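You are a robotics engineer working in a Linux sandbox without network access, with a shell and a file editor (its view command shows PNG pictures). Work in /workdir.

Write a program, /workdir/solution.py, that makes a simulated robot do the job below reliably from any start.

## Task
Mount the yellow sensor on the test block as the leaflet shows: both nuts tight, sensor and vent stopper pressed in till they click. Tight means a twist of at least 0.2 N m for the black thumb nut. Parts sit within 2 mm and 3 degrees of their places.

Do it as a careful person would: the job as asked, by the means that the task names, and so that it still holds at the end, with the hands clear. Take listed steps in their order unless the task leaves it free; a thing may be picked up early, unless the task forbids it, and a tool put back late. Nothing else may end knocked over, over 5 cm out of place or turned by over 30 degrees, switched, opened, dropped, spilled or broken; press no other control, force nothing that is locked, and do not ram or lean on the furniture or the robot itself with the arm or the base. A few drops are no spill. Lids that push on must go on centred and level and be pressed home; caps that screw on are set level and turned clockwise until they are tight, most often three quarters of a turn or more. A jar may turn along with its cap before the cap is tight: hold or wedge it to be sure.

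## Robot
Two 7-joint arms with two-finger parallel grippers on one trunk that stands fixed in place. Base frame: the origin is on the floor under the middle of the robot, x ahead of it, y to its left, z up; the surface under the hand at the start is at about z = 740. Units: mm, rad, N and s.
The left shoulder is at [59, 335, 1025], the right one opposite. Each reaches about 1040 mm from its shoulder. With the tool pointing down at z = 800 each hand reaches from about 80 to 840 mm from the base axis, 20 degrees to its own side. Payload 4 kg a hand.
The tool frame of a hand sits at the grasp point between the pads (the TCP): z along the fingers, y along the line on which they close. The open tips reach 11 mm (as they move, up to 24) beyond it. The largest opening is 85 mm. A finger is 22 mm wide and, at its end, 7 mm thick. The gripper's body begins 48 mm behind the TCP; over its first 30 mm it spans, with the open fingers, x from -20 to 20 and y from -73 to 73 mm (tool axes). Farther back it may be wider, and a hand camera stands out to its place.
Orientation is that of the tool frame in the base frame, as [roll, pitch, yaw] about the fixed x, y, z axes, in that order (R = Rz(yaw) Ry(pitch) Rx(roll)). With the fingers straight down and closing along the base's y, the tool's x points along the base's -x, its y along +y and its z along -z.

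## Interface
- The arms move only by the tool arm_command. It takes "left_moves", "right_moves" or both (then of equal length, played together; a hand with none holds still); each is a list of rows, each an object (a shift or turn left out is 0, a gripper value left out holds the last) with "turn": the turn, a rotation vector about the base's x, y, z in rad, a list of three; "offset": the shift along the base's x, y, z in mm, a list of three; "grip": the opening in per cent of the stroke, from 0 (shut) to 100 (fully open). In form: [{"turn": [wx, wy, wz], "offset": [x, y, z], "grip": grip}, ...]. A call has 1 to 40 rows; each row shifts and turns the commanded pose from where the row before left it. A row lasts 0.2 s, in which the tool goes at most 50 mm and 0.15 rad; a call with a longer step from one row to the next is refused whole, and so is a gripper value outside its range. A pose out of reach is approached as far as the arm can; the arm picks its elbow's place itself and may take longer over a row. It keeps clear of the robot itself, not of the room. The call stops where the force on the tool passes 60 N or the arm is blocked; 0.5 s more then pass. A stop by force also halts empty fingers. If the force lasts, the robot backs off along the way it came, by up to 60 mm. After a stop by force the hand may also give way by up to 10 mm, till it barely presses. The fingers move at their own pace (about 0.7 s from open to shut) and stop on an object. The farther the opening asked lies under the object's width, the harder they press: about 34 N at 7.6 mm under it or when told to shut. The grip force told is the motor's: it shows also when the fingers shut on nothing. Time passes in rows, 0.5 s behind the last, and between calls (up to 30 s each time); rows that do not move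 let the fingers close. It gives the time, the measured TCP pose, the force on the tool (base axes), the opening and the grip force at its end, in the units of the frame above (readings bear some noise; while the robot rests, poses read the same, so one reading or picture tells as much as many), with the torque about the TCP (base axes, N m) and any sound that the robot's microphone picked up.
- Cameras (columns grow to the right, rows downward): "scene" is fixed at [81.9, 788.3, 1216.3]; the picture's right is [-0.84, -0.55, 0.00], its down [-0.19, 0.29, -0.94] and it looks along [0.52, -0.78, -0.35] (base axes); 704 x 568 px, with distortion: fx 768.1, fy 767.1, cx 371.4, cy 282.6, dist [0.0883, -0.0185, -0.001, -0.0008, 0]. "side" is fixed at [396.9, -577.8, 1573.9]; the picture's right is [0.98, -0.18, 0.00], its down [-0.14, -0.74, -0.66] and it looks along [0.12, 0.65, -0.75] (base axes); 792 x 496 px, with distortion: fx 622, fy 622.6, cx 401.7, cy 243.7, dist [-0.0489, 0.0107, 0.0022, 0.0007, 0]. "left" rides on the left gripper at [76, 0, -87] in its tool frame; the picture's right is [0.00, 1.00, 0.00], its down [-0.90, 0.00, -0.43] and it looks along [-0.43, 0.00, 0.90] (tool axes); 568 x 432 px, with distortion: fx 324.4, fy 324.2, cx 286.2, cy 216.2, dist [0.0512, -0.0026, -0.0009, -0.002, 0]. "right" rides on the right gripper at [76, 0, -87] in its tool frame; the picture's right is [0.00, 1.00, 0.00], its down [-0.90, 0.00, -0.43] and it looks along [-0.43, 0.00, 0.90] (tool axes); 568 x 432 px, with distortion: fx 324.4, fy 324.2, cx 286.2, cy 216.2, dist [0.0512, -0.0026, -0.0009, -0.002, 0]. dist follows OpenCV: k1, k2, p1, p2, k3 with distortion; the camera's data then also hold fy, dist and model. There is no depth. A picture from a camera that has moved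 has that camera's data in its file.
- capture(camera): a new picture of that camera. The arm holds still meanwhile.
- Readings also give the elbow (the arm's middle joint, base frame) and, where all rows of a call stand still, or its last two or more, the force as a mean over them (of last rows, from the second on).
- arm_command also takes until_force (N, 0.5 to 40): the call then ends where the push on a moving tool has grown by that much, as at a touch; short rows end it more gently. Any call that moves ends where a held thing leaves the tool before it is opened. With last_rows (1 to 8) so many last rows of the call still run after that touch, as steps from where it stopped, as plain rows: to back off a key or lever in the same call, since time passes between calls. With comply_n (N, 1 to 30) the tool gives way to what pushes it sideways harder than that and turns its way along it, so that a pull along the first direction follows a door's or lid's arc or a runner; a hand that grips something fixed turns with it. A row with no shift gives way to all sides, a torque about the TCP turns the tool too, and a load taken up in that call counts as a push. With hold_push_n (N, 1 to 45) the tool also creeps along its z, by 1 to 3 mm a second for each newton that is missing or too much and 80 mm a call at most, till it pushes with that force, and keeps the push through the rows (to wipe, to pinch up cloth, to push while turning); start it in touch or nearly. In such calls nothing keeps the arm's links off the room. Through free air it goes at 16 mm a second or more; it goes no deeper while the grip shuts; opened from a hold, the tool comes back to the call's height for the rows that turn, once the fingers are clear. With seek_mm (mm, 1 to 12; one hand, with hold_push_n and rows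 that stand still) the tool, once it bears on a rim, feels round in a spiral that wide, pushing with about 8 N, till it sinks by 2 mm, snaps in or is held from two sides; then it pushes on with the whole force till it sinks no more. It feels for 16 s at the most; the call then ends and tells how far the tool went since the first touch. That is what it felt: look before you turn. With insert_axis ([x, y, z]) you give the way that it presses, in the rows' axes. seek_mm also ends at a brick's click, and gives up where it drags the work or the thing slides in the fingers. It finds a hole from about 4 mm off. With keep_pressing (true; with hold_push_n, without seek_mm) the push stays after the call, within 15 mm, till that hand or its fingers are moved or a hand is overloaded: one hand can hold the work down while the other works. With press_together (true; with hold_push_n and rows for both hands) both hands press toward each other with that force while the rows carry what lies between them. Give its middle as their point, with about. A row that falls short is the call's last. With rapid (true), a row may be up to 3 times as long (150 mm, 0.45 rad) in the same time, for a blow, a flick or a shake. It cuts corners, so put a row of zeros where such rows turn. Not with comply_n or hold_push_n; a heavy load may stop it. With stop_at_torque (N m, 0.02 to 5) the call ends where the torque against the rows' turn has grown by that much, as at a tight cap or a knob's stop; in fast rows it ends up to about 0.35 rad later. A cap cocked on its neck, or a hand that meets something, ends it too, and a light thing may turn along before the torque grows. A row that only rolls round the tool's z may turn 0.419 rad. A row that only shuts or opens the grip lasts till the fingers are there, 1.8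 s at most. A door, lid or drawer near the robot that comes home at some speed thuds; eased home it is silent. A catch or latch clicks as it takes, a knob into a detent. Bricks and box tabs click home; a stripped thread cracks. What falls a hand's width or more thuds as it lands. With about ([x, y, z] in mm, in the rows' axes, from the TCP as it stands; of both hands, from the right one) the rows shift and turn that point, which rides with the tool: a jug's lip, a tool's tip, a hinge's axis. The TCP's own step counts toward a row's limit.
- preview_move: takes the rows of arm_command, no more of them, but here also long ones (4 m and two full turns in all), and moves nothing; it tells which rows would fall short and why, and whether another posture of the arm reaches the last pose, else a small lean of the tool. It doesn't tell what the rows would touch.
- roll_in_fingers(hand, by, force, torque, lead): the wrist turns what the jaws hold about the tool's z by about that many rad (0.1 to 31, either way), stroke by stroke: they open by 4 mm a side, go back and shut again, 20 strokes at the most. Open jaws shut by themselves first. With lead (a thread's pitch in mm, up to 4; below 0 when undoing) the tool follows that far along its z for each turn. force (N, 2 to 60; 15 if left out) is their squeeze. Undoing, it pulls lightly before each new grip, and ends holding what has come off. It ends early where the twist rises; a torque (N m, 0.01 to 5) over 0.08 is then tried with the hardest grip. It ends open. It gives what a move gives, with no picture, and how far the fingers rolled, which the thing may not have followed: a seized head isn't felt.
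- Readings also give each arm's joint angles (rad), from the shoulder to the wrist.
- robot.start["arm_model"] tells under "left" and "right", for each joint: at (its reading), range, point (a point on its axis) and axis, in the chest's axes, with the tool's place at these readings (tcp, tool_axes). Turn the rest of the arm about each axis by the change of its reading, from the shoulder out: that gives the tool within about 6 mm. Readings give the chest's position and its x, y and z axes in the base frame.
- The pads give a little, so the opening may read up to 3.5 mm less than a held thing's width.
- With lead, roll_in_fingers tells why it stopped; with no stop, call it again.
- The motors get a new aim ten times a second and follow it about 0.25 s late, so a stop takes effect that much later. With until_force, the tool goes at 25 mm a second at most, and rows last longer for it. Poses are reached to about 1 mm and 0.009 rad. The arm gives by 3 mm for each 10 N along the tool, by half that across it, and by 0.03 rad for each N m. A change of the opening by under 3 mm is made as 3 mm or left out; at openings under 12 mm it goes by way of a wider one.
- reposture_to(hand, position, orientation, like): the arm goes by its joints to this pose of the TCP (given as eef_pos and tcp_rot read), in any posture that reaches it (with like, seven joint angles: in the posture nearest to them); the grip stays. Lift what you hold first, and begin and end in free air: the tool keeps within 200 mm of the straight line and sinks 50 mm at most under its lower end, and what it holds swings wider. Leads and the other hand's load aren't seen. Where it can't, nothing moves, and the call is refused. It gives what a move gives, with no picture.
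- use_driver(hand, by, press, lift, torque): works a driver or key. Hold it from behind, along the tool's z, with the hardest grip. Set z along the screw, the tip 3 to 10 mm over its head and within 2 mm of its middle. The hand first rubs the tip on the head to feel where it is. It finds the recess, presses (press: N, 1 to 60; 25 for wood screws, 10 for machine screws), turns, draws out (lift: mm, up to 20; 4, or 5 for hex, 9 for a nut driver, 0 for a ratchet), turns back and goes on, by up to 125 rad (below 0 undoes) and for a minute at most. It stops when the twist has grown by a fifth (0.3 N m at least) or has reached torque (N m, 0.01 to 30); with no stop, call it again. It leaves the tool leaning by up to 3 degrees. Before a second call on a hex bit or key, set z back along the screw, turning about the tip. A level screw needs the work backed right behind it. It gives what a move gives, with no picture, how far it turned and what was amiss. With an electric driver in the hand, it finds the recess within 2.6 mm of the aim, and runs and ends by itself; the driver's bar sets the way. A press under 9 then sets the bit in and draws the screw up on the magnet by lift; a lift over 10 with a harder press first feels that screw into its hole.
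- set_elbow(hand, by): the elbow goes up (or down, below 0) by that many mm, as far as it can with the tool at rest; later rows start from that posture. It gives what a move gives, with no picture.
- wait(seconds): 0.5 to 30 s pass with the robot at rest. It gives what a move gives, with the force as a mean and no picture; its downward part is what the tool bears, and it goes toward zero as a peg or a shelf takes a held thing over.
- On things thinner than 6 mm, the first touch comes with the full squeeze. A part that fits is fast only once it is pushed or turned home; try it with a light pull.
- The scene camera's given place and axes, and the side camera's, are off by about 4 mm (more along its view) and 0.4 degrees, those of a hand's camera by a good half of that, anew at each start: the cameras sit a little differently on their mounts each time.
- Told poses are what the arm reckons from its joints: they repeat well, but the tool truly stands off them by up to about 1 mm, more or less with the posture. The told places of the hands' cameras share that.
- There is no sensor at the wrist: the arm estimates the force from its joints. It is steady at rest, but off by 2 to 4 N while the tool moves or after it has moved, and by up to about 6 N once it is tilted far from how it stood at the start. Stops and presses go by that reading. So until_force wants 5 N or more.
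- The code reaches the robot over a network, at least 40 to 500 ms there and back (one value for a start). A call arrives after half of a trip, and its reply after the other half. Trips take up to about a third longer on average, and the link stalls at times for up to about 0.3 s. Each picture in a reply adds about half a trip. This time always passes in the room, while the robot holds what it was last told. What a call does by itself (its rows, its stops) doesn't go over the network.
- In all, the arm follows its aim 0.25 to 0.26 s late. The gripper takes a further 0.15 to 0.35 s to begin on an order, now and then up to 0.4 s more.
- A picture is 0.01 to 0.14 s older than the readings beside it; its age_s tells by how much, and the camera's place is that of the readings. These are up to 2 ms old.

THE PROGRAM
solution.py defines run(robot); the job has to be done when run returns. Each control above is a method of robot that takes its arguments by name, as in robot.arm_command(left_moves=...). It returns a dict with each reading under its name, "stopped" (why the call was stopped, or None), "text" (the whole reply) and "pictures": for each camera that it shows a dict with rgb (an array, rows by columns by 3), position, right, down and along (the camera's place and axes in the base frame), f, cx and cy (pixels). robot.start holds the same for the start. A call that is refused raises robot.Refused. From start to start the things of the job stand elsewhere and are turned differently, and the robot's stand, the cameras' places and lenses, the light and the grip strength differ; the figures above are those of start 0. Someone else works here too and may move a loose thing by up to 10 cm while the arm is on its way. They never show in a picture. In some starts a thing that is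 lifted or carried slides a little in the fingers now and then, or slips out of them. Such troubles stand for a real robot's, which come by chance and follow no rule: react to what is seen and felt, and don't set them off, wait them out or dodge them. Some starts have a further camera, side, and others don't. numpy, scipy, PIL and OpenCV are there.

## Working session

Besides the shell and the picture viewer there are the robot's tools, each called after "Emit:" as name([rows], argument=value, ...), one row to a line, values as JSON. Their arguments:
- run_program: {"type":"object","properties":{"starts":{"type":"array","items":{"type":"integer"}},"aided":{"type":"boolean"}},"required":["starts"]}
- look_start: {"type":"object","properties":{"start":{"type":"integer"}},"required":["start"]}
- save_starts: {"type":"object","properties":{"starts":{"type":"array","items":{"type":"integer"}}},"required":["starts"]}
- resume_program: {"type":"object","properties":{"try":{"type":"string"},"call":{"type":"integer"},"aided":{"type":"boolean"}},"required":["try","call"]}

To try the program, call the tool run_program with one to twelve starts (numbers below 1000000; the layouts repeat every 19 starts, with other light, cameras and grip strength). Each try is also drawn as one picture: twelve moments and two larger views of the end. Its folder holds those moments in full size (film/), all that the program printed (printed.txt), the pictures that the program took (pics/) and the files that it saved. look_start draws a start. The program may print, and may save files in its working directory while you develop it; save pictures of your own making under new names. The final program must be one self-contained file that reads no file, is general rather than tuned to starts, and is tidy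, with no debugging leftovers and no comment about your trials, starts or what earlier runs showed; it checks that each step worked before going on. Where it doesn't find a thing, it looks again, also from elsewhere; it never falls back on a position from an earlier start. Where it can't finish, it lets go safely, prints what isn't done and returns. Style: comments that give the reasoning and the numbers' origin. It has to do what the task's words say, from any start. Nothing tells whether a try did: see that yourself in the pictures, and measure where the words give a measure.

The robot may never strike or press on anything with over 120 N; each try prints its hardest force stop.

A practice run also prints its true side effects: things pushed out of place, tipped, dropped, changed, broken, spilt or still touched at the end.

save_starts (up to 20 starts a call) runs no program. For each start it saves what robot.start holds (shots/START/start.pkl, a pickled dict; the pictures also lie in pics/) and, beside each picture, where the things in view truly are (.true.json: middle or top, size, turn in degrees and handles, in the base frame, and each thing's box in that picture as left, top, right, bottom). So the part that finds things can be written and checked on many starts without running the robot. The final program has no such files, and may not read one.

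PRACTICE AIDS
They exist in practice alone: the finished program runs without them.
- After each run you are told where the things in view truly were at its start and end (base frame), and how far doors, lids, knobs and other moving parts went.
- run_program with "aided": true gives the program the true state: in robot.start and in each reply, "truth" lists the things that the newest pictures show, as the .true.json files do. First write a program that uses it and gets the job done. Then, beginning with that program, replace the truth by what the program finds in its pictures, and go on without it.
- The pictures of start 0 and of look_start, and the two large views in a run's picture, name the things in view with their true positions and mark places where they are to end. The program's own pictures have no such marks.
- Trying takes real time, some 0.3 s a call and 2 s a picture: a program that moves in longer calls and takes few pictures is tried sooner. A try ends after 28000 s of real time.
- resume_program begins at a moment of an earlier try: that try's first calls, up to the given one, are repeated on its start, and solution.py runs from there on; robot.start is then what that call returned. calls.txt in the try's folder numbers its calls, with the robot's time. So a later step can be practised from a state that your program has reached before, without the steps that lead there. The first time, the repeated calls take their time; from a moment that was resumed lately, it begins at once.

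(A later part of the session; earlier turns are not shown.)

```bash
cd /workdir; sed -n 20,112p p2_vision.py; cat p3_hand.py
```

```text
        self.rgb = picture['rgb'].astype(np.float32)
        smooth = cv2.GaussianBlur(self.rgb, (0, 0), 0.7)
        self.slope = [cv2.Sobel(smooth, -1, dx, 1 - dx, scale=1 / 8) for dx in (1, 0)]
        self.clear = np.zeros(self.rgb.shape[:2], np.uint8)      # where no finger is in the way
        self.clear[4:-4, 4:-4] = 1
        for box in finger_boxes(opening):
            pixels = self.project(apply(self.tool, box_points(*box, 100)))
            hull = cv2.convexHull(np.clip(pixels, -2000, 2000).astype(np.int32))
            cv2.fillConvexPoly(self.clear, hull, 0)
        self.clear = cv2.erode(self.clear, np.ones((7, 7), np.uint8))
        self.colours = self.classify()

    def project(self, points, camera=None):
        fx, fy, cx, cy, (k1, k2, p1, p2, _) = self.lens
        local = apply(inv(self.camera if camera is None else camera), points)
        depth = np.maximum(local[..., 2], 1)
        x, y = local[..., 0] / depth, local[..., 1] / depth
        r2 = np.minimum(x * x + y * y, 2)       # the lens model holds only inside the picture
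        gain = 1 + k1 * r2 + k2 * r2 * r2
        xy, xx, yy = np.clip(x * y, -2, 2), np.minimum(x * x, 2), np.minimum(y * y, 2)
        return np.stack([fx * (x * gain + 2 * p1 * xy + p2 * (r2 + 2 * xx)) + cx,
                         fy * (y * gain + p1 * (r2 + 2 * yy) + 2 * p2 * xy) + cy], -1)

    def classify(self):
        """Colour classes from ratios of the channels, which shade and exposure leave alone.

        Greenness is about 0 on grey things, 0.06 to 0.25 on the table and over 0.33 on the
        stopper; warmth (red over blue, less the camera's cast) is over 1 on red and yellow.
        The nuts are darker than the table; the block is lighter even in the shade.
        """
        log = np.log(cv2.GaussianBlur(self.rgb, (0, 0), 1.0) + 4)
        green = log[..., 1] - (log[..., 0] + log[..., 2]) / 2
        warm = log[..., 0] - log[..., 2]
        table = (green > 0.06) & (green < 0.3) & (np.abs(warm) < 0.5)
        light = log.mean(2)
        if table.any():
            warm, light = warm - np.median(warm[table]), light - np.median(light[table])
        grey = (green <= 0.06) & (warm < 0.6)
        return {'table': table, 'grey': grey, 'black': grey & (light < 0.1),
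                'red': (warm > 0.6) & (green < 0), 'yellow': (warm > 0.6) & (green > 0.1),
                'green': (green >= 0.3) & (warm < 0.4)}

    def shows(self, points):
        return sample(self.clear, self.project(points).reshape(1, -1, 2))[0] > 0

    def shows_colour(self, thing):
        """Whether a fair share of the thing has its colour: even the sensor is over a third yellow.
        Bare steel can't be told so, as it may mirror the table."""
        cloud = thing.cloud[self.shows(thing.cloud)]
        return thing.shape.colour == 'grey' or len(cloud) == 0 \
            or sample(self.colours[thing.shape.colour].astype(np.float32), self.project(cloud)[None]).mean() > 0.2

    def cover(self, things):
        """The pixels that these things take up."""
        covered = np.zeros(self.clear.shape, np.uint8)
        for thing in things:
            columns, rows = np.round(self.project(thing.cloud)).astype(int).T
            inside = (columns >= 0) & (columns < covered.shape[1]) & (rows >= 0) & (rows < covered.shape[0])
            dots = np.zeros_like(covered)
            dots[rows[inside], columns[inside]] = 1
            size = 2 * int(3 * self.lens[0] / norm(thing.middle - self.camera[:3, 3]) + 1) + 1
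            covered |= cv2.dilate(dots, np.ones((size, size), np.uint8))
        return covered > 0

    def outline(self, wires, pose, camera=None):
        """The places and tangents, in the base frame, of the edges that these wires show."""
        points, tangents = apply(pose, wires[:, :3]), wires[:, 3:6] @ pose[:3, :3].T
        eye = (self.camera if camera is None else camera)[:3, 3]
        return points + wires[:, 6:] * unit(np.cross(tangents, eye - points)), tangents

    def visible_wires(self, thing, others=()):
        """The thing's wires that neither it, the other things nor the fingers hide."""
        wires = thing.shape.wires
        if thing.shape.solid is None:
            return wires
        points, _ = self.outline(wires, thing.pose)
        steps = np.r_[np.arange(1, 15, 1.0), np.arange(15, 90, 2.5)][:, None]
        rays = points[:, None] + unit(self.camera[:3, 3] - points)[:, None] * steps
        seen = self.shows(points) & (thing.distance(rays).min(1) > -0.25)
        for other in others:
            seen &= other.distance(rays).min(1) > 1
        return wires[seen]

    def normals(self, wires, pose):
        points, tangents = self.outline(wires, pose)
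        pixels = self.project(points)
        along = unit(self.project(points + 0.1 * tangents) - pixels)
        return pixels, along, along[:, ::-1] * [-1, 1]

    def edges(self):
        """For 8 directions, how much like an edge (0 to 255) it looks within a pixel of each place."""
        slopes = [norm(self.slope[0] * np.float32(np.cos(a)) + self.slope[1] * np.float32(np.sin(a)), axis=2)


# ---------------------------------------------------------------------------- the arms

def tool_pose(at, yaw, lean=(0, 0, 0)):
    """The fingers turned from DOWN by yaw, then leant by a level rotation vector."""
    return frame(turn(lean) @ turn(yaw * UP) @ DOWN, at)


def yaw_and_lean(pose):
    lean = unit(np.cross(-UP, pose[:3, 2])) * angle_between(-UP, pose[:3, 2])
    upright = turn(-lean) @ pose[:3, :3] @ DOWN.T
    return np.arctan2(upright[1, 0], upright[0, 0]), lean


def percent(opening):
    return float(np.clip(100 * opening / FULL_OPENING, 0, 100))


class Dropped(Exception):
    """The held thing has slipped out of the fingers."""


class Hand:
    """One arm with its gripper and camera."""

    def __init__(self, robot, side):
        self.robot, self.side = robot, side
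        self.sign = 1 if side == 'left' else -1
        model = robot.start['arm_model'][side]
        shoulder, elbow, wrist = np.array(model['point'])[[1, 3, 5]]
        self.shoulder = shoulder + robot.start['chest position']
        self.links = norm(elbow - shoulder), norm(wrist - elbow), norm(model['tcp'] - wrist)
        self.roll_sign = -np.sign(np.array(model['tool_axes'])[2] @ model['axis'][6])
        self.mount_error = np.eye(4)            # of its camera, until calibrated
        self.bias = np.zeros(3)                 # of its readings against the poses of its pictures
        self.block = None                       # the block as this arm's pictures place it
        self.held = None                        # a Thing with its pose in the tool frame
        self.heard_click = False
        self.barred = []                        # places of the wrist that it could not get to
        self.note(robot.start)

    def note(self, reply, aim=None):
        """Take in the readings. Rows add to the commanded pose, from which the arm stands off
        by up to 0.7 mm, anew after each move; so the commanded pose is tracked, not the arm's."""
        self.pose = frame(Rotation.from_euler('xyz', reply[self.side + '_tcp_rot']).as_matrix(),
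                          reply[self.side + '_eef_pos'] - self.bias)
        self.opening = reply[self.side + '_width']
        self.squeeze = reply[self.side + '_grasp_force']
        self.force = np.array(reply[self.side + '_contact_force'])
        self.joints = reply[self.side + '_joint angles']
        self.heard_click |= 'snap' in str(reply.get('heard'))
        self.aim = self.pose
        if aim is not None:
            miss, twist = (self.pose - aim)[:3, 3], turn_of(self.pose @ inv(aim))
            if norm(miss) < 2.5 and norm(twist) < 0.02:
                self.aim = frame(turn(0.25 * twist) @ aim[:3, :3], aim[:3, 3] + 0.25 * miss)
        return reply

    def wrist(self, pose):
        return pose[:3, 3] - self.links[2] * pose[:3, 2]

    def posture(self, pose):
        """For the elbow up: how far the wrist is from the shoulder, its bend and its roll."""
        upper, fore, _ = self.links
        span = self.wrist(pose) - self.shoulder
        stretch, way = norm(span), unit(span)
        along = (upper ** 2 - fore ** 2 + stretch ** 2) / (2 * stretch)
        elbow = along * way + np.sqrt(max(upper ** 2 - along ** 2, 0)) * unit(UP - way * way[2])
        x, y, z = unit(span - elbow) @ pose[:3, :3]
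        return stretch, np.arccos(z), self.roll_sign * np.arctan2(y, x)

    def strain(self, pose):
        """0 for an easy pose; 1 and more where the arm is stretched or folded, the wrist straight
        or bent to its stop, or the wrist is by the trunk."""
        stretch, bend, _ = self.posture(pose)
        straight, wrist = sum(self.links[:2]), self.wrist(pose)
        return max((stretch - straight + 50) / 41, (430 - stretch) / 80, (0.6 - bend) / 0.3, (bend - 1.7) / 0.25,
                   (320 - wrist[0]) / 100, any(norm(wrist - place) < 50 for place in self.barred))

    def path(self, start, goal, step, roll):
        """Poses from start to goal, at most step mm apart. The hand turns the way round that
        keeps the last joint, now at roll, between its stops. Returns the joint's new angle, too."""
        (yaw0, lean0), (yaw1, lean1) = yaw_and_lean(start), yaw_and_lean(goal)
        ways = []
        for spin in wrap(yaw1 - yaw0) + np.array([0, 2 * np.pi, -2 * np.pi]):
            count = int(max(norm((goal - start)[:3, 3]) / step, (abs(spin) + norm(lean1 - lean0)) / 0.14)) + 1
            poses = [tool_pose((start + share * (goal - start))[:3, 3], yaw0 + share * spin, lean0 + share * (lean1 - lean0))
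                     for share in np.linspace(0, 1, count + 1)]
            rolls = np.unwrap([roll] + [self.posture(pose)[2] for pose in poses])
            ways.append((abs(rolls[-1]) + 0.08 * abs(spin), poses[1:], rolls[-1]))
        return min(ways, key=lambda way: way[0])[1:]

    def through(self, goals, step):
        poses, roll = [self.aim], self.joints[6]
        for goal in goals:
            leg, roll = self.path(poses[-1], goal, step, roll)
            poses += leg
        return poses[1:]

    def rows(self, poses):
        return [{'offset': (b - a)[:3, 3].tolist(), 'turn': turn_of(b @ inv(a)).tolist()}
                for a, b in zip([self.aim] + poses, poses)]

    def can_follow(self, poses):
        """Ask the robot whether the arm would get through these poses, or 40 of them."""
        rows = self.rows(poses[::-1 - len(poses) // 40][::-1])
        return self.side + ' hand would fall short' not in self.robot.preview_move(**{self.side + '_moves': rows})

    def command(self, rows, aim=None, **options):
        reply = self.note(self.robot.arm_command(**{self.side + '_moves': rows}, **options), aim)
        # Holding, the fingers press with 16 N or more; they tell 0 once the thing is gone.
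        if self.held and ('left the tool' in (reply['stopped'] or '') or self.squeeze < 6):
            raise Dropped
        return reply

    def move(self, *goals, step=35, grip=None, **options):
        """Straight to each goal in turn. Tells whether it got to the last one."""
        poses = self.through(goals, step)
        while poses:
            poses[:1] = self.through(poses[:1], step)           # the arm may have lagged
            some, poses = poses[:40], poses[40:]
            rows = self.rows(some)
            if grip is not None:
                rows[0]['grip'] = percent(grip)
            if self.command(rows, some[-1], **options)['stopped'] or norm((self.pose - some[-1])[:3, 3]) > 30:
                self.aim = self.pose
                return False
        if 2.5 < norm((self.pose - goals[-1])[:3, 3]) < 10:     # after a long way it may need to settle
            self.command([{}])
            rest = self.through(goals[-1:], step)[:40]
            self.command(self.rows(rest), rest[-1], **options)
        return norm((self.pose - goals[-1])[:3, 3]) < 3 and norm(turn_of(self.pose @ inv(goals[-1]))) < 0.03

    def lower(self, goal, step=2):
        """Straight down to the goal or to the first touch: 8 N is twice the error of the force
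        reading, and less than a push fit needs. Tells by how much it is over the goal."""
        if not self.move(goal, step=step, until_force=8):
            self.aim = shifted(goal, (self.pose - goal)[2, 3] * UP)     # the commanded pose stays on its line
        return (self.pose - goal)[2, 3]

    def rise(self, height, step=10):
        self.move(shifted(self.aim, height * UP), step=step)

    def reposture(self, goal):
        """By the joints to the goal, into the posture that this program reckons with: shoulder
        forward, elbow up. From other postures, straight moves run into the joints' stops."""
        try:
            self.note(self.robot.reposture_to(
                hand=self.side, position=goal[:3, 3].tolist(),
                orientation=Rotation.from_matrix(goal[:3, :3]).as_euler('xyz').tolist(),
                like=[0, 0.3, 0, 1.5, 0, 1.3, float(self.posture(goal)[2])]), goal)
        except self.robot.Refused:
            self.move(goal)

    def grip(self, opening):
        return self.command([{'grip': percent(opening)}], self.aim)

    def look(self):
        """A new picture. The readings stand off its pose by up to 1 mm, much the same from one
        picture to the next; that is taken off them from now on."""
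        view = View(self.robot.capture(camera=self.side)['pictures'][self.side], self.opening, self.mount_error)
        change = 0.7 * np.clip((self.pose - view.tool)[:3, 3], -1.5, 1.5)
        self.bias, self.pose, self.aim = self.bias + change, shifted(self.pose, -change), shifted(self.aim, -change)
        return view
```

```bash
cd /workdir; cat p4_bench.py
```

```text
# ---------------------------------------------------------------------------- holds

# Where the pads close on a thing, in its own frame: along which axis, how wide it is there, the
# point between them, how far the tips should reach beyond that point, and a cost for choosing.
# The first grip of each thing leaves it free to go into its seat. The others are for things that
# lie in a tight spot or the wrong way up.
Grip = collections.namedtuple('Grip', 'axis width middle depth cost')
X, Y, Z = np.eye(3)
GRIPS = {RING: [Grip(Y, 50.6, (0, 0, 5), 3.5, 0), Grip(Y, 50.6, (0, 0, 6.3), 2.2, 0.9)],
         FLANGE: [Grip(Y, 22.8, (0, 0, 22), 9, 0), Grip(Y, 55, (0, 0, 3), 8, 0.7)],
         CLAMP: [Grip(Y, 30, (3, 0, 12), 8, 0), Grip(Z, 18.2, (2, 0, 9.1), 9, 0.3), Grip(X, 33.7, (5.9, 0, 13), 9, 0.9)],
         NUT: [Grip(Y, 25.6, (0, 0, 11), 6, 0), Grip(Y, 25.6, (0, 0, 8), 6, 0.3)],
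         SENSOR: [Grip(Y, 32, (0, 0, 31), 9, 0), Grip(Z, 79.7, (0, 0, 24), 12, 0.7)],
         STOPPER: [Grip(Y, 17.8, (0, 0, 10), 7.5, 0), Grip(Y, 17.8, (0, 0, 4), 6, 0.3), Grip(Z, 28, (0, 0, 2), 7, 0.7)]}
# pose is the thing's in the tool frame; points are those of the open hand.
Hold = collections.namedtuple('Hold', 'cost pose width opening points suits_seat')


def hand_points(opening):
    return np.vstack([finger_points(opening), HAND_POINTS])


@functools.lru_cache(maxsize=None)
def holds(shape, *ups):
    """The ways to hold a thing, cheapest first, that keep the hand off the surface under it and
    lean by 60 degrees at most. ups are its upward directions (in its own frame) where it is
    picked up and, if it is to be turned over, where it is put down."""
    ups, found = np.array(ups), []
    # The tips stay 1.5 over the surface; a thing that is turned over may fall the last 3 mm.
    floors = np.array([1.5 - shape.depth(up) - 3 * (up @ ups[0] < 0.9) for up in ups])
    spins_freely = shape.symmetric and np.abs(ups[:, 2]).min() > 0.99
    for grip in GRIPS[shape]:
        first = grip is GRIPS[shape][0]
        opening = min(grip.width + 8, FULL_OPENING)
        points = hand_points(opening)
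        if shape.lying and first:
            rolls = (0, 0.14, -0.14)
        elif shape.symmetric and not spins_freely and ups[:, 2].min() > 0.85:     # askew, perhaps between the studs
            rolls = wrap(np.arange(8) * np.pi / 4)
        else:
            rolls = (0,)
        for side, pitch, roll in itertools.product((1,) if spins_freely else (1, -1), np.arange(48) * np.pi / 24, rolls):
            square = np.array([np.roll(grip.axis, -1), side * grip.axis, side * np.roll(grip.axis, 1)]).T
            axes = turn(roll * Z) @ square @ turn(pitch * Y)
            slopes = ups @ axes
            if slopes[:, 2].max() > -0.48:
                continue
            for aside in (0, 3, -3, 6, -6):     # off the pads' middle
                sag = 10 * np.abs(slopes[:, 0]) - aside * slopes[:, 0] + (opening / 2 + 7) * np.abs(slopes[:, 1])
                depth = min(grip.depth, *(ups @ grip.middle - floors - sag) / -slopes[:, 2])
                tool = frame(axes, grip.middle + axes @ [aside, 0, depth - tip_length(grip.width)])
                body = apply(tool, points)
                if depth < 2 or shape.solid(body).min() < 2 or (body[points[:, 2] < -25] @ ups.T < floors + 5).any():
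                    continue
                # Upright things are set in place straight. A lying one is taken with a lean toward
                # its top, so that the hand is at least 30 degrees over the level, camera up, when it stands.
                straight = axes[2, 2] < -0.45 and axes[2, 0] > 0 if shape.lying else axes[2, 2] < -0.999
                cost = grip.cost + np.arccos(np.minimum(-slopes[:, 2], 1)).mean() + min(2 * abs(roll), 0.3) + abs(aside) / 15 \
                    + 0.6 * (1 - depth / grip.depth)
                found.append(Hold(cost, inv(tool), grip.width, opening, points, straight and first and roll == aside == 0))
    return sorted(found, key=lambda hold: hold.cost)


def holds_for(shape, *ups):
    return holds(shape, *[tuple(up.round(3)) for up in ups])


# ---------------------------------------------------------------------------- the bench

class Trouble(Exception):
    """A step that can't be done."""


WANTED = {STAND: 1, SENSOR: 1, RING: 1, FLANGE: 1, CLAMP: 2, STOPPER: 1, NUT: 2}     # from the leaflet
MOUNT_SLACK = [1.5, 1.5, 2.6, 0.004, 0.004, 0.004]      # a good half of 4 mm and 0.4 degrees
OPEN_HAND = hand_points(FULL_OPENING)
# A hand takes the thing with a hold at the pose pick, and lets go of it at the pose place.
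# stage is the thing as it will then rest on the table, or None if it goes to its seat.
Plan = collections.namedtuple('Plan', 'cost hand hold thing pick place stage', defaults=[None] * 4)
RELAY = 1.5         # the cost of putting a thing down on the way; a pose at the arm's limit costs 1


def cheapest(options):
    return sorted(options, key=lambda option: option[0])


def camera_at(point, distance, yaw, lean=(0, 0, 0)):
    """The tool's pose that puts the point in the middle of its picture."""
    axes = tool_pose((0, 0, 0), yaw, lean)[:3, :3]
    return frame(axes, point - axes @ apply(CAMERA_MOUNT, (0, 0, distance)))


def remounted(mount, x):
    return mount @ frame(turn(x[3:6]), x[:3])


def mount_from_pads(views):
    """How the camera sits on its hand, from where the open pads show in its pictures. Their edges
    lie close together, so the fit is begun from many guesses; the right one gets over 0.9."""
    fits = []
    for guess in sorted(itertools.product((-4, -2, 0, 2, 4), (-4, -2, 0, 2, 4), (-6, -3, 0, 3, 6)), key=norm):
        x, support = solve(lambda x: [(view, view.told @ remounted(frame(at=guess), x), Thing(OPEN_PADS, view.tool), ())
                                      for view in views], MOUNT_SLACK, (8, 6, 4, 2))
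        fits.append((-support, remounted(frame(at=guess), x)))
        if support > 0.85:
            break
    return cheapest(fits)[0][1]


class Bench:
    """What is known of the bench, and the ways of the hands over it."""

    def __init__(self, robot):
        self.robot = robot
        self.hands = [Hand(robot, side) for side in ('left', 'right')]
        self.block = None
        self.loose = []
        self.mounted = []                       # on the block, with poses in the block's frame
        self.first_views = []                   # (hand, view) from before anything was touched
        self.bare = np.zeros(MAP.shape[:2], bool)
        self.seen = np.zeros(MAP.shape[:2], bool)
        self.leaflet = np.zeros(MAP.shape[:2], bool)
        self.clutter = np.zeros(MAP.shape[:2])  # the height of the leaflet and of whatever else stands there

    def block_of(self, hand):
        return hand.block or self.block

    def table(self, hand):
        return self.block_of(hand).bottom if self.block else TABLE

    def fixed(self, hand):
        """The block and what is mounted on it."""
        block = self.block_of(hand)
        return [block] + [Thing(thing.shape, block.pose @ thing.pose) for thing in self.mounted] if block else []

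    def count(self, shape):
        return sum(thing.shape is shape for thing in self.loose + self.mounted)

    def clearance(self, hand, pose, points, things):
        """The least gap between these points of the hand and the things, the clutter and (tips aside) the table."""
        placed = apply(pose, points)
        clutter = self.clutter[cells_of(placed)]
        gaps = (placed[:, 2] - self.table(hand) - clutter)[(clutter > 0) | (points[:, 2] < -25)]
        return min([gaps.min()] + [thing.distance(placed).min() for thing in things])

    # ------------------------------------------------------------------------ moving about

    @staticmethod
    def parking(hand):
        """Out on its own side, beyond the other hand's work."""
        return tool_pose((380, hand.sign * 480, 1020), hand.sign * np.pi / 2)

    def park(self, hand):
        if norm((hand.pose - self.parking(hand))[:3, 3]) > 5:
            self.fly(hand, self.parking(hand))

    def travel(self, hand, goal, opening=None):
        self.park(self.hands[1 - self.hands.index(hand)])
        return self.fly(hand, goal, opening)

    def fly(self, hand, goal, opening=None):
        """Take the hand to the goal; tells whether it got there. If there is no way or the hand met
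        something, it tries once more, from higher up and from its usual posture, as far as it gets."""
        poses = self.route(hand, goal, opening)
        if poses and hand.move(*poses, step=48, grip=opening):
            return True
        say('FLY short', bool(poses), (hand.pose - goal)[:3, 3], REC.last['text'][:200], round(hand.strain(goal), 2))  #DEV
        hand.rise(80, step=35)
        hand.reposture(hand.aim)
        poses = self.route(hand, goal, opening, 60) or self.flight(hand, [goal], opening, 60)
        return hand.move(*poses, step=48, grip=opening)

    def route(self, hand, goal, opening=None, margin=15):
        """A flight to the goal that the arm can follow, or None. From one lean to another the wrist
        may have to pass through straight, which it can't; then the fingers are set upright between."""
        upright = [tool_pose(pose[:3, 3], yaw_and_lean(pose)[0]) for pose in (hand.aim, goal)]
        for stops in ([], upright, upright[:1], upright[1:]):
            poses = self.flight(hand, stops + [goal], opening, margin)
            if hand.can_follow(poses):
                if stops: say('VIA upright', len(stops))  #DEV
                return poses
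        return None

    def flight(self, hand, goals, opening, margin):
        """Poses up, across and down, with the hand and what it holds by the margin over all things
        near the way. A held thing is carried no higher, and at half the speed."""
        points = np.vstack([hand_points(hand.opening), finger_points(opening or hand.opening)]
                           + ([hand.held.cloud[::5]] if hand.held else []))
        things = [(thing, thing.cloud[:, 2].max()) for thing in self.fixed(hand) + self.loose]
        way = np.array([hand.aim] + hand.through(goals, 25 if hand.held else 35))
        heights = way[:, 2, 3].copy()
        if hand.held:
            heights[1:-1] = 0
        for k, pose in enumerate(way):
            placed = apply(pose, points)
            ground = self.table(hand) + self.clutter[cells_of(placed)]
            for thing, top in things:
                near = thing.distance(np.c_[placed[:, :2], np.full(len(placed), thing.middle[2] - 8)]) < 25
                ground[near] = np.maximum(ground[near], top)
            heights[k] = max(heights[k], pose[2, 3] + margin + (ground - placed[:, 2]).max())
        apart = norm(way[:, None, :2, 3] - way[None, :, :2, 3], axis=-1)
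        way[:, 2, 3] = (heights - apart).max(1)                 # climbs at 45 degrees
        poses = list(way) + goals[-1:]
        return [pose for pose, last in zip(poses, [hand.aim] + poses) if np.abs(pose - last).max() > 1e-3] or goals

    # ------------------------------------------------------------------------ looking

    def look_at(self, hand, point, yaw, distance=180):
        """A picture of the point, as nearly upright, at that yaw and at that distance as the arm's
        reach and the things around allow. From 180 mm a pixel is 0.55 mm."""
        outward = np.cross(unit((point - hand.shoulder) * (1, 1, 0)), UP)
        options = []
        for spin, lean, back in itertools.product((0, np.pi / 2, -np.pi / 2, np.pi), np.arange(6) * 0.13, (0, 40, 80)):
            pose = camera_at(point, distance + back, yaw + spin, lean * outward)
            options.append((5 * max(hand.strain(pose) - 0.8, 0) + lean + abs(spin) / 2 + back / 100, pose))
        for _, pose in cheapest(options):
            if self.clearance(hand, pose, OPEN_HAND, self.fixed(hand) + self.loose) > 15:
                self.travel(hand, pose, FULL_OPENING)
                break
        return hand.look()

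    def scan(self, x, facing):
        """Picture the bench from a row of places, with the cameras facing one way or the other, and
        tell where the block seems to be. A picture takes in about 600 mm of x and 250 mm of y."""
        blocks = []
        for hand in self.hands:
            views = []
            for y in (330, 150, -30):
                self.travel(hand, tool_pose((x, hand.sign * y, 1000), facing * hand.sign * np.pi / 2), FULL_OPENING)
                views.append(hand.look())
            hand.mount_error = mount_from_pads(views)
            for view in views:
                view.camera = view.told @ hand.mount_error
                self.first_views.append((hand, view))
                blocks += [block for block in detect(view, BLOCK, TABLE, []) if view.shows(block.cloud).mean() > 0.6]
        return blocks

    def survey(self):
        """Find the block, calibrate the cameras on it, then find the parts."""
        for hand in self.hands:
            hand.reposture(self.parking(hand))
        blocks = self.scan(600, 1) or self.scan(500, -1) or self.scan(700, -1)
        if not blocks:
            raise Trouble('the test block was not found')
        views = list(self.first_views)
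        self.block = best_of(blocks)
        for hand in self.hands[::-1]:
            self.calibrate(hand)
        for hand, view in views:
            view.camera = view.told @ hand.mount_error
            for shape in WANTED:
                self.loose += detect(view, shape, self.table(hand), self.fixed(hand) + self.loose)
            self.map_table(hand, view)
        for thing in sorted(self.loose, key=lambda thing: thing.support):
            if self.count(thing.shape) > WANTED[thing.shape]:
                self.loose.remove(thing)
        self.map_clutter()
        say('survey', [(t.shape.name[-5:], round(t.support, 2)) for t in self.loose if t.support < 0.65], [s.name for s in WANTED if self.count(s) < WANTED[s]])  #DEV
        for shape in GRIPS:
            while self.count(shape) < WANTED[shape]:
                self.search(shape, self.block.middle)
                self.map_clutter()

    def calibrate(self, hand):
        """Find how the camera sits on this hand, and the block's place by this arm's readings,
        from the open pads and from four views of the bare block that differ as much as may be."""
        leans = [0.3 * np.array([np.cos(a), np.sin(a), 0]) for a in np.arange(8) * np.pi / 4]
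        poses = [camera_at(self.block.middle, distance, yaw, lean * scale) for yaw in np.arange(8) * np.pi / 4
                 for lean in leans for distance, scale in ((220, 1), (260, 1.7))]
        poses = [pose for pose in poses if hand.strain(pose) < 0.7 and abs(hand.posture(pose)[2]) < 2.8
                 and angle_between((pose @ CAMERA_MOUNT)[:3, 2], -UP) < 0.75]
        chosen = poses[:1]
        while 0 < len(chosen) < 4:
            chosen.append(max(poses, key=lambda pose: min(
                norm(turn_of(pose @ inv(other))) + 2 * angle_between(pose[:3, 2], other[:3, 2]) for other in chosen)))
        views = []
        for pose in sorted(chosen, key=lambda pose: abs(hand.posture(pose)[2] - hand.joints[6])):
            self.travel(hand, pose)
            views.append(hand.look())
        if not views:
            return
        self.first_views += [(hand, view) for view in views]
        block = best_of(settle([view], [self.block], 8, ()) for view in views)

        def scene(x):
            """x: the camera on its mount, the block, and each view's own error of the arm."""
            cameras = [view.told @ remounted(hand.mount_error, x) for view in views]
            return [(view, camera, Thing(OPEN_PADS, view.tool), ()) for view, camera in zip(views, cameras)] \
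                + [(view, shifted(camera, error), nudged(block, x[6:12]), ())
                   for view, camera, error in zip(views, cameras, x[12:].reshape(-1, 3))]

        x, support = solve(scene, MOUNT_SLACK + [3, 3, 3, 0.002, 0.002, 0.02] + [0.2] * 3 * len(views), (6, 4, 3, 2, 2))
        say(hand.side, 'calibrated', round(support, 2), x[:3], x[3:6] * 1e3, 'block', nudged(block, x[6:12]).middle)  #DEV
        if support > SURE:
            hand.mount_error = remounted(hand.mount_error, x)
            hand.block = self.block = nudged(block, x[6:12])

    def map_table(self, hand, view):
        bare, shown = from_above(view, (view.colours['table'] & (view.clear > 0), view.clear), self.table(hand))
        self.bare |= bare > 0.5
        self.seen |= shown > 0.5

    def map_clutter(self):
        """Whatever covers the table and is no known thing is clutter. Its height is unknown: take
        it to rise from 20 mm at its rim, at the leaflet's slope of 55 degrees. The leaflet is the
        wide thing behind the block; it leans back over table that shows bare from the side."""
        covered = self.seen & ~self.bare
        for thing in [self.block] + self.loose:
            covered &= thing.distance(map_at(TABLE + 8)) > 25
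        covered = cv2.morphologyEx(covered.astype(np.uint8), cv2.MORPH_OPEN, np.ones((7, 7), np.uint8))
        wide = cv2.erode(covered * (MAP[..., 0] > self.block.middle[0]), np.ones((1, 101), np.uint8), borderValue=0)
        self.leaflet = cv2.dilate(wide, np.ones((1, 131), np.uint8)).cumsum(0) > 0
        inward = np.maximum(cv2.distanceTransform(covered, cv2.DIST_L2, 3), self.leaflet.cumsum(0))
        self.clutter = (inward > 0) * (20 + 1.43 * CELL * inward)

    def levelled(self, hand, thing):
        """The thing set down on the table or the block, if it was seen within 2.5 mm of that."""
        gap = min((thing.bottom - self.table(hand) - level for level in (0, HEIGHTS[BLOCK])), key=abs)
        return Thing(thing.shape, shifted(thing.pose, -gap * (abs(gap) < 2.5) * UP), thing.support)

    def check(self, hand, thing, yaw):
        """Look closely at a loose thing, and put right what is known of it and of those round it.
        Someone may have moved them: those that are not there are struck out and looked for.
        Sensor and stopper are seen from the side, too, which tells their ends apart best."""
        views = [self.look_at(hand, thing.middle, yaw + spin) for spin in ((np.pi / 2, 0) if thing.shape.lying else (0,))]
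        view = views[-1]
        for other in [thing] + thing.near(self.loose, 90):
            if other is thing or view.shows(other.cloud).mean() > 0.95:
                level = self.levelled(hand, other)
                guesses = [nudged(level, np.r_[0, 0, 0, a * UP]) for a in other.shape.yaws(other.way, 48)]
                fitted = settle(views if other is thing else [view], guesses, 6, other.near(self.fixed(hand) + self.loose, 90))
                if fitted.support < 0.55 or norm(fitted.middle - other.middle) > 2.5: say('  refit', other.shape.name, round(fitted.support, 2), fitted.middle - other.middle)  #DEV
                # Faint or half hidden, it still gets 0.35; then it has to be just where it was.
                if fitted.support > (0.33 if norm(fitted.middle - other.middle) < 2.5 else 0.5):
                    other.pose, other.support = fitted.pose, fitted.support
                elif other is thing or fitted.support < 0.33:
                    self.loose.remove(other)
                    if other.shape is STAND:
                        self.loose += detect(view, STAND, self.table(hand), self.fixed(hand) + self.loose)[:1]
                    else:
                        self.search(other.shape, other.middle)
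                        return

    def examine(self, shape, point, eye):
        """Look from two sides at a point that was seen from eye; if a thing of that shape is there,
        or nearer to the eye (on top of something), enter it. The sensor is looked for from higher
        up, as it may stand on end, even in the flange."""
        hand = min(self.hands, key=lambda hand: norm(hand.shoulder - point))
        views = [self.look_at(hand, point, side * hand.sign * np.pi / 2, 260 if shape is SENSOR else 180)
                 for side in (1, -1)]
        thing = None
        for rise in (0, 25, 50, 75) if shape is SENSOR else (0, 25):
            place = point + rise * (eye - point) / (eye - point)[2]
            found = recognise(views, shape, place, self.table(hand), self.fixed(hand), self.loose)
            say('  examine', shape.name, place, found and (round(found.support, 2), np.degrees(np.arccos(min(found.up[2], 1))).round(), true_err(found)), tru(shape))  #DEV
            thing = best_of(filter(None, (thing, found))) if found else thing
            if thing and thing.support > 0.65:      # look-alikes, such as the thing end for end, get up to 0.6
                break
        if not thing or thing.near(self.fixed(hand)[1:] + self.loose, 1):
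            return False
        self.loose.append(self.levelled(hand, thing))
        return True

    def on_bench(self, point):
        """Whether the point is by a known thing or has the table round it; beyond the edge it has under half."""
        gaps = norm(MAP - point[:2], axis=-1)
        return any(thing.distance(point) < 30 for thing in [self.block] + self.loose) \
            or (self.bare[gaps < 60].mean() > 0.45 and not self.leaflet[gaps < 12].any())

    def search(self, shape, near):
        """Find a thing that has fallen, was moved or was missed. The first pictures are taken
        again, those that show the place near first, and compared; then the bench's ends are seen."""
        round_it = near + [(x, y, 0) for x in range(-100, 101, 25) for y in range(-100, 101, 25)]
        stations = [(hand, before.tool, before) for hand, before in sorted(
            self.first_views, key=lambda pair: -pair[1].shows(round_it).mean())]
        stations += [(hand, tool_pose((x, hand.sign * 420, 1000), -hand.sign * np.pi / 2), None)
                     for hand in self.hands for x in (450, 700)]
        tried = []
        for hand, pose, before in stations:
            self.travel(hand, pose, FULL_OPENING)
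            view, (block, *known) = hand.look(), self.fixed(hand) + self.loose
            self.map_table(hand, view)
            points = [np.array([x, y, TABLE + 10]) for x, y, _ in spot(view, shape, self.table(hand), [block] + known)]
            points += changes(view, before, shape, block, known) if before else []
            for point in sorted(points, key=lambda point: norm((point - near)[:2])):
                if self.on_bench(point) and all(norm(point - other) > 10 for other in tried) and len(tried) < 16:
                    tried.append(point)
                    if self.examine(shape, point, view.camera[:3, 3]):
                        return
        raise Trouble(f'the {shape.name} was not found')

    def find(self, shape, point):
        if not self.examine(shape, point, point + UP):
            self.search(shape, point)

    # ------------------------------------------------------------------------ choosing grasps

    def best_pose(self, hand, thing, hold, things):
        """The cost of that hold on the thing (inf if it can't be had), and the hand's pose for it."""
        options = []
        for spin in np.arange(24 if thing.shape.symmetric and abs(thing.up[2]) > 0.99 else 1) * np.pi / 12:
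            pose = thing.pose @ frame(turn(spin * UP)) @ inv(hold.pose)
            strain = max(hand.strain(pose), hand.strain(shifted(pose, 70 * UP)))
            if strain < 1:
                roll = hand.posture(pose)[2]
                options.append((strain ** 2 + max(abs(roll) - 2.5, 0) + 0.03 * abs(roll - hand.joints[6]), pose))
        best, things = (np.inf, None), thing.near(things, 170)
        for cost, pose in cheapest(options):
            if cost < best[0]:
                gap = self.clearance(hand, pose, hold.points, things)
                if gap > 0:
                    best = cheapest([best, (cost + max(8 - gap, 0) ** 2 / 20, pose)])[0]
        return best

    def picks(self, thing, some_holds, others):
        """The ten best ways to pick the thing up with one of these holds."""
        found = []
        for hold, hand in itertools.product(some_holds, self.hands):
            if len(found) == 10 and hold.cost > found[-1].cost:
                break
            cost, pose = self.best_pose(hand, thing, hold, others)
            if cost < np.inf:
                cost += hold.cost + 0.2 * (norm(hand.pose[:3, 3] - thing.middle) > 150)
                found = cheapest(found + [Plan(cost, hand, hold, thing, pose)])[:10]
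        return found

    def seatings(self, shape, up, seat, others):
        """The ways to bring a thing that lies with that direction up into its seat."""
        found = []
        for hold, hand in itertools.product(holds_for(shape, up), self.hands):
            if hold.suits_seat and hand.block:
                cost, pose = self.best_pose(hand, Thing(shape, shifted(hand.block.pose @ seat, 4 * UP)), hold, others)
                if cost < np.inf:
                    found.append(Plan(cost + hold.cost, hand, hold, place=pose))
        return found

    def stages(self, thing):
        """Bare spots in easy reach of both hands at which to put the thing down, with their costs."""
        room = CELL * cv2.distanceTransform(self.bare.astype(np.uint8), cv2.DIST_L2, 3)
        spots = []
        for cell in itertools.product(range(60, 150, 15), range(150, 480, 20)):
            place = np.r_[MAP[cell], TABLE + 10]
            gap = min([room[cell]] + [other.distance(place) for other in self.loose if other is not thing])
            if gap > 45:
                spots.append((max(100 - gap, 0) / 30 + norm(place - thing.middle) / 1000, place))
        return cheapest(spots)[:25]

    def plan(self, thing, seat):
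        """Which hand takes the thing, how, and where to. It goes to its seat (in the block's frame)
        if one hold serves both ends well. Else it goes to a stage from which one does, and on the
        way it is turned toward the right way up. With no seat it is only moved aside."""
        shape, plans = thing.shape, [Plan(np.inf, None, None)]
        others = self.fixed(self.hands[0]) + [other for other in self.loose if other is not thing]
        for way in self.seatings(shape, thing.up, seat, others) if seat is not None else ():
            plans += [way._replace(cost=way.cost + pick.cost - pick.hold.cost, thing=thing, pick=pick.pick)
                      for pick in self.picks(thing, [way.hold], others) if pick.hand is way.hand]
        for way in [way for way in shape.ways if way.handlings <= thing.way.handlings]:
            if seat is None:
                onward = []
            elif way.handlings:
                onward = [Plan(RELAY * way.handlings + hold.cost, hand, hold) for hand in self.hands for later in shape.ways
                          if later.handlings < way.handlings for hold in holds_for(shape, way.axes[2], later.axes[2])[:6]]
            else:
                onward = self.seatings(shape, way.axes[2], seat, others)
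            least = RELAY + min((plan.cost for plan in onward), default=0 if seat is None else np.inf)
            if least < cheapest(plans)[0].cost:
                plans += self.relays(thing, way, onward, others, least, cheapest(plans)[0].cost)
        best = cheapest(plans)[0]
        return best if best.cost < np.inf else None

    def relays(self, thing, way, onward, others, least, best):
        """Plans that put the thing down in that way, on stages from which one of the onward plans
        can take it. They cost `least` or more; the search ends once it can't beat the best by much."""
        plans, picks = [], self.picks(thing, holds_for(thing.shape, thing.up, way.axes[2]), others)
        for extra, spot_ in self.stages(thing) if picks else ():
            if best < least + extra + picks[0].cost + 0.3:
                break
            for yaw in thing.shape.yaws(way, 12):
                stage = thing.shape.resting(spot_, yaw, self.table(picks[0].hand), way)
                later = min((plan.cost + self.best_pose(plan.hand, stage, plan.hold, others)[0] for plan in onward), default=0)
                for pick in picks:
                    if pick.cost + RELAY + extra + later < best:
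                        cost, place = self.best_pose(pick.hand, stage, pick.hold, others)
                        plans.append(pick._replace(cost=pick.cost + RELAY + extra + later + cost, place=place, stage=stage))
                        best = min(best, plans[-1].cost)
        return plans
```

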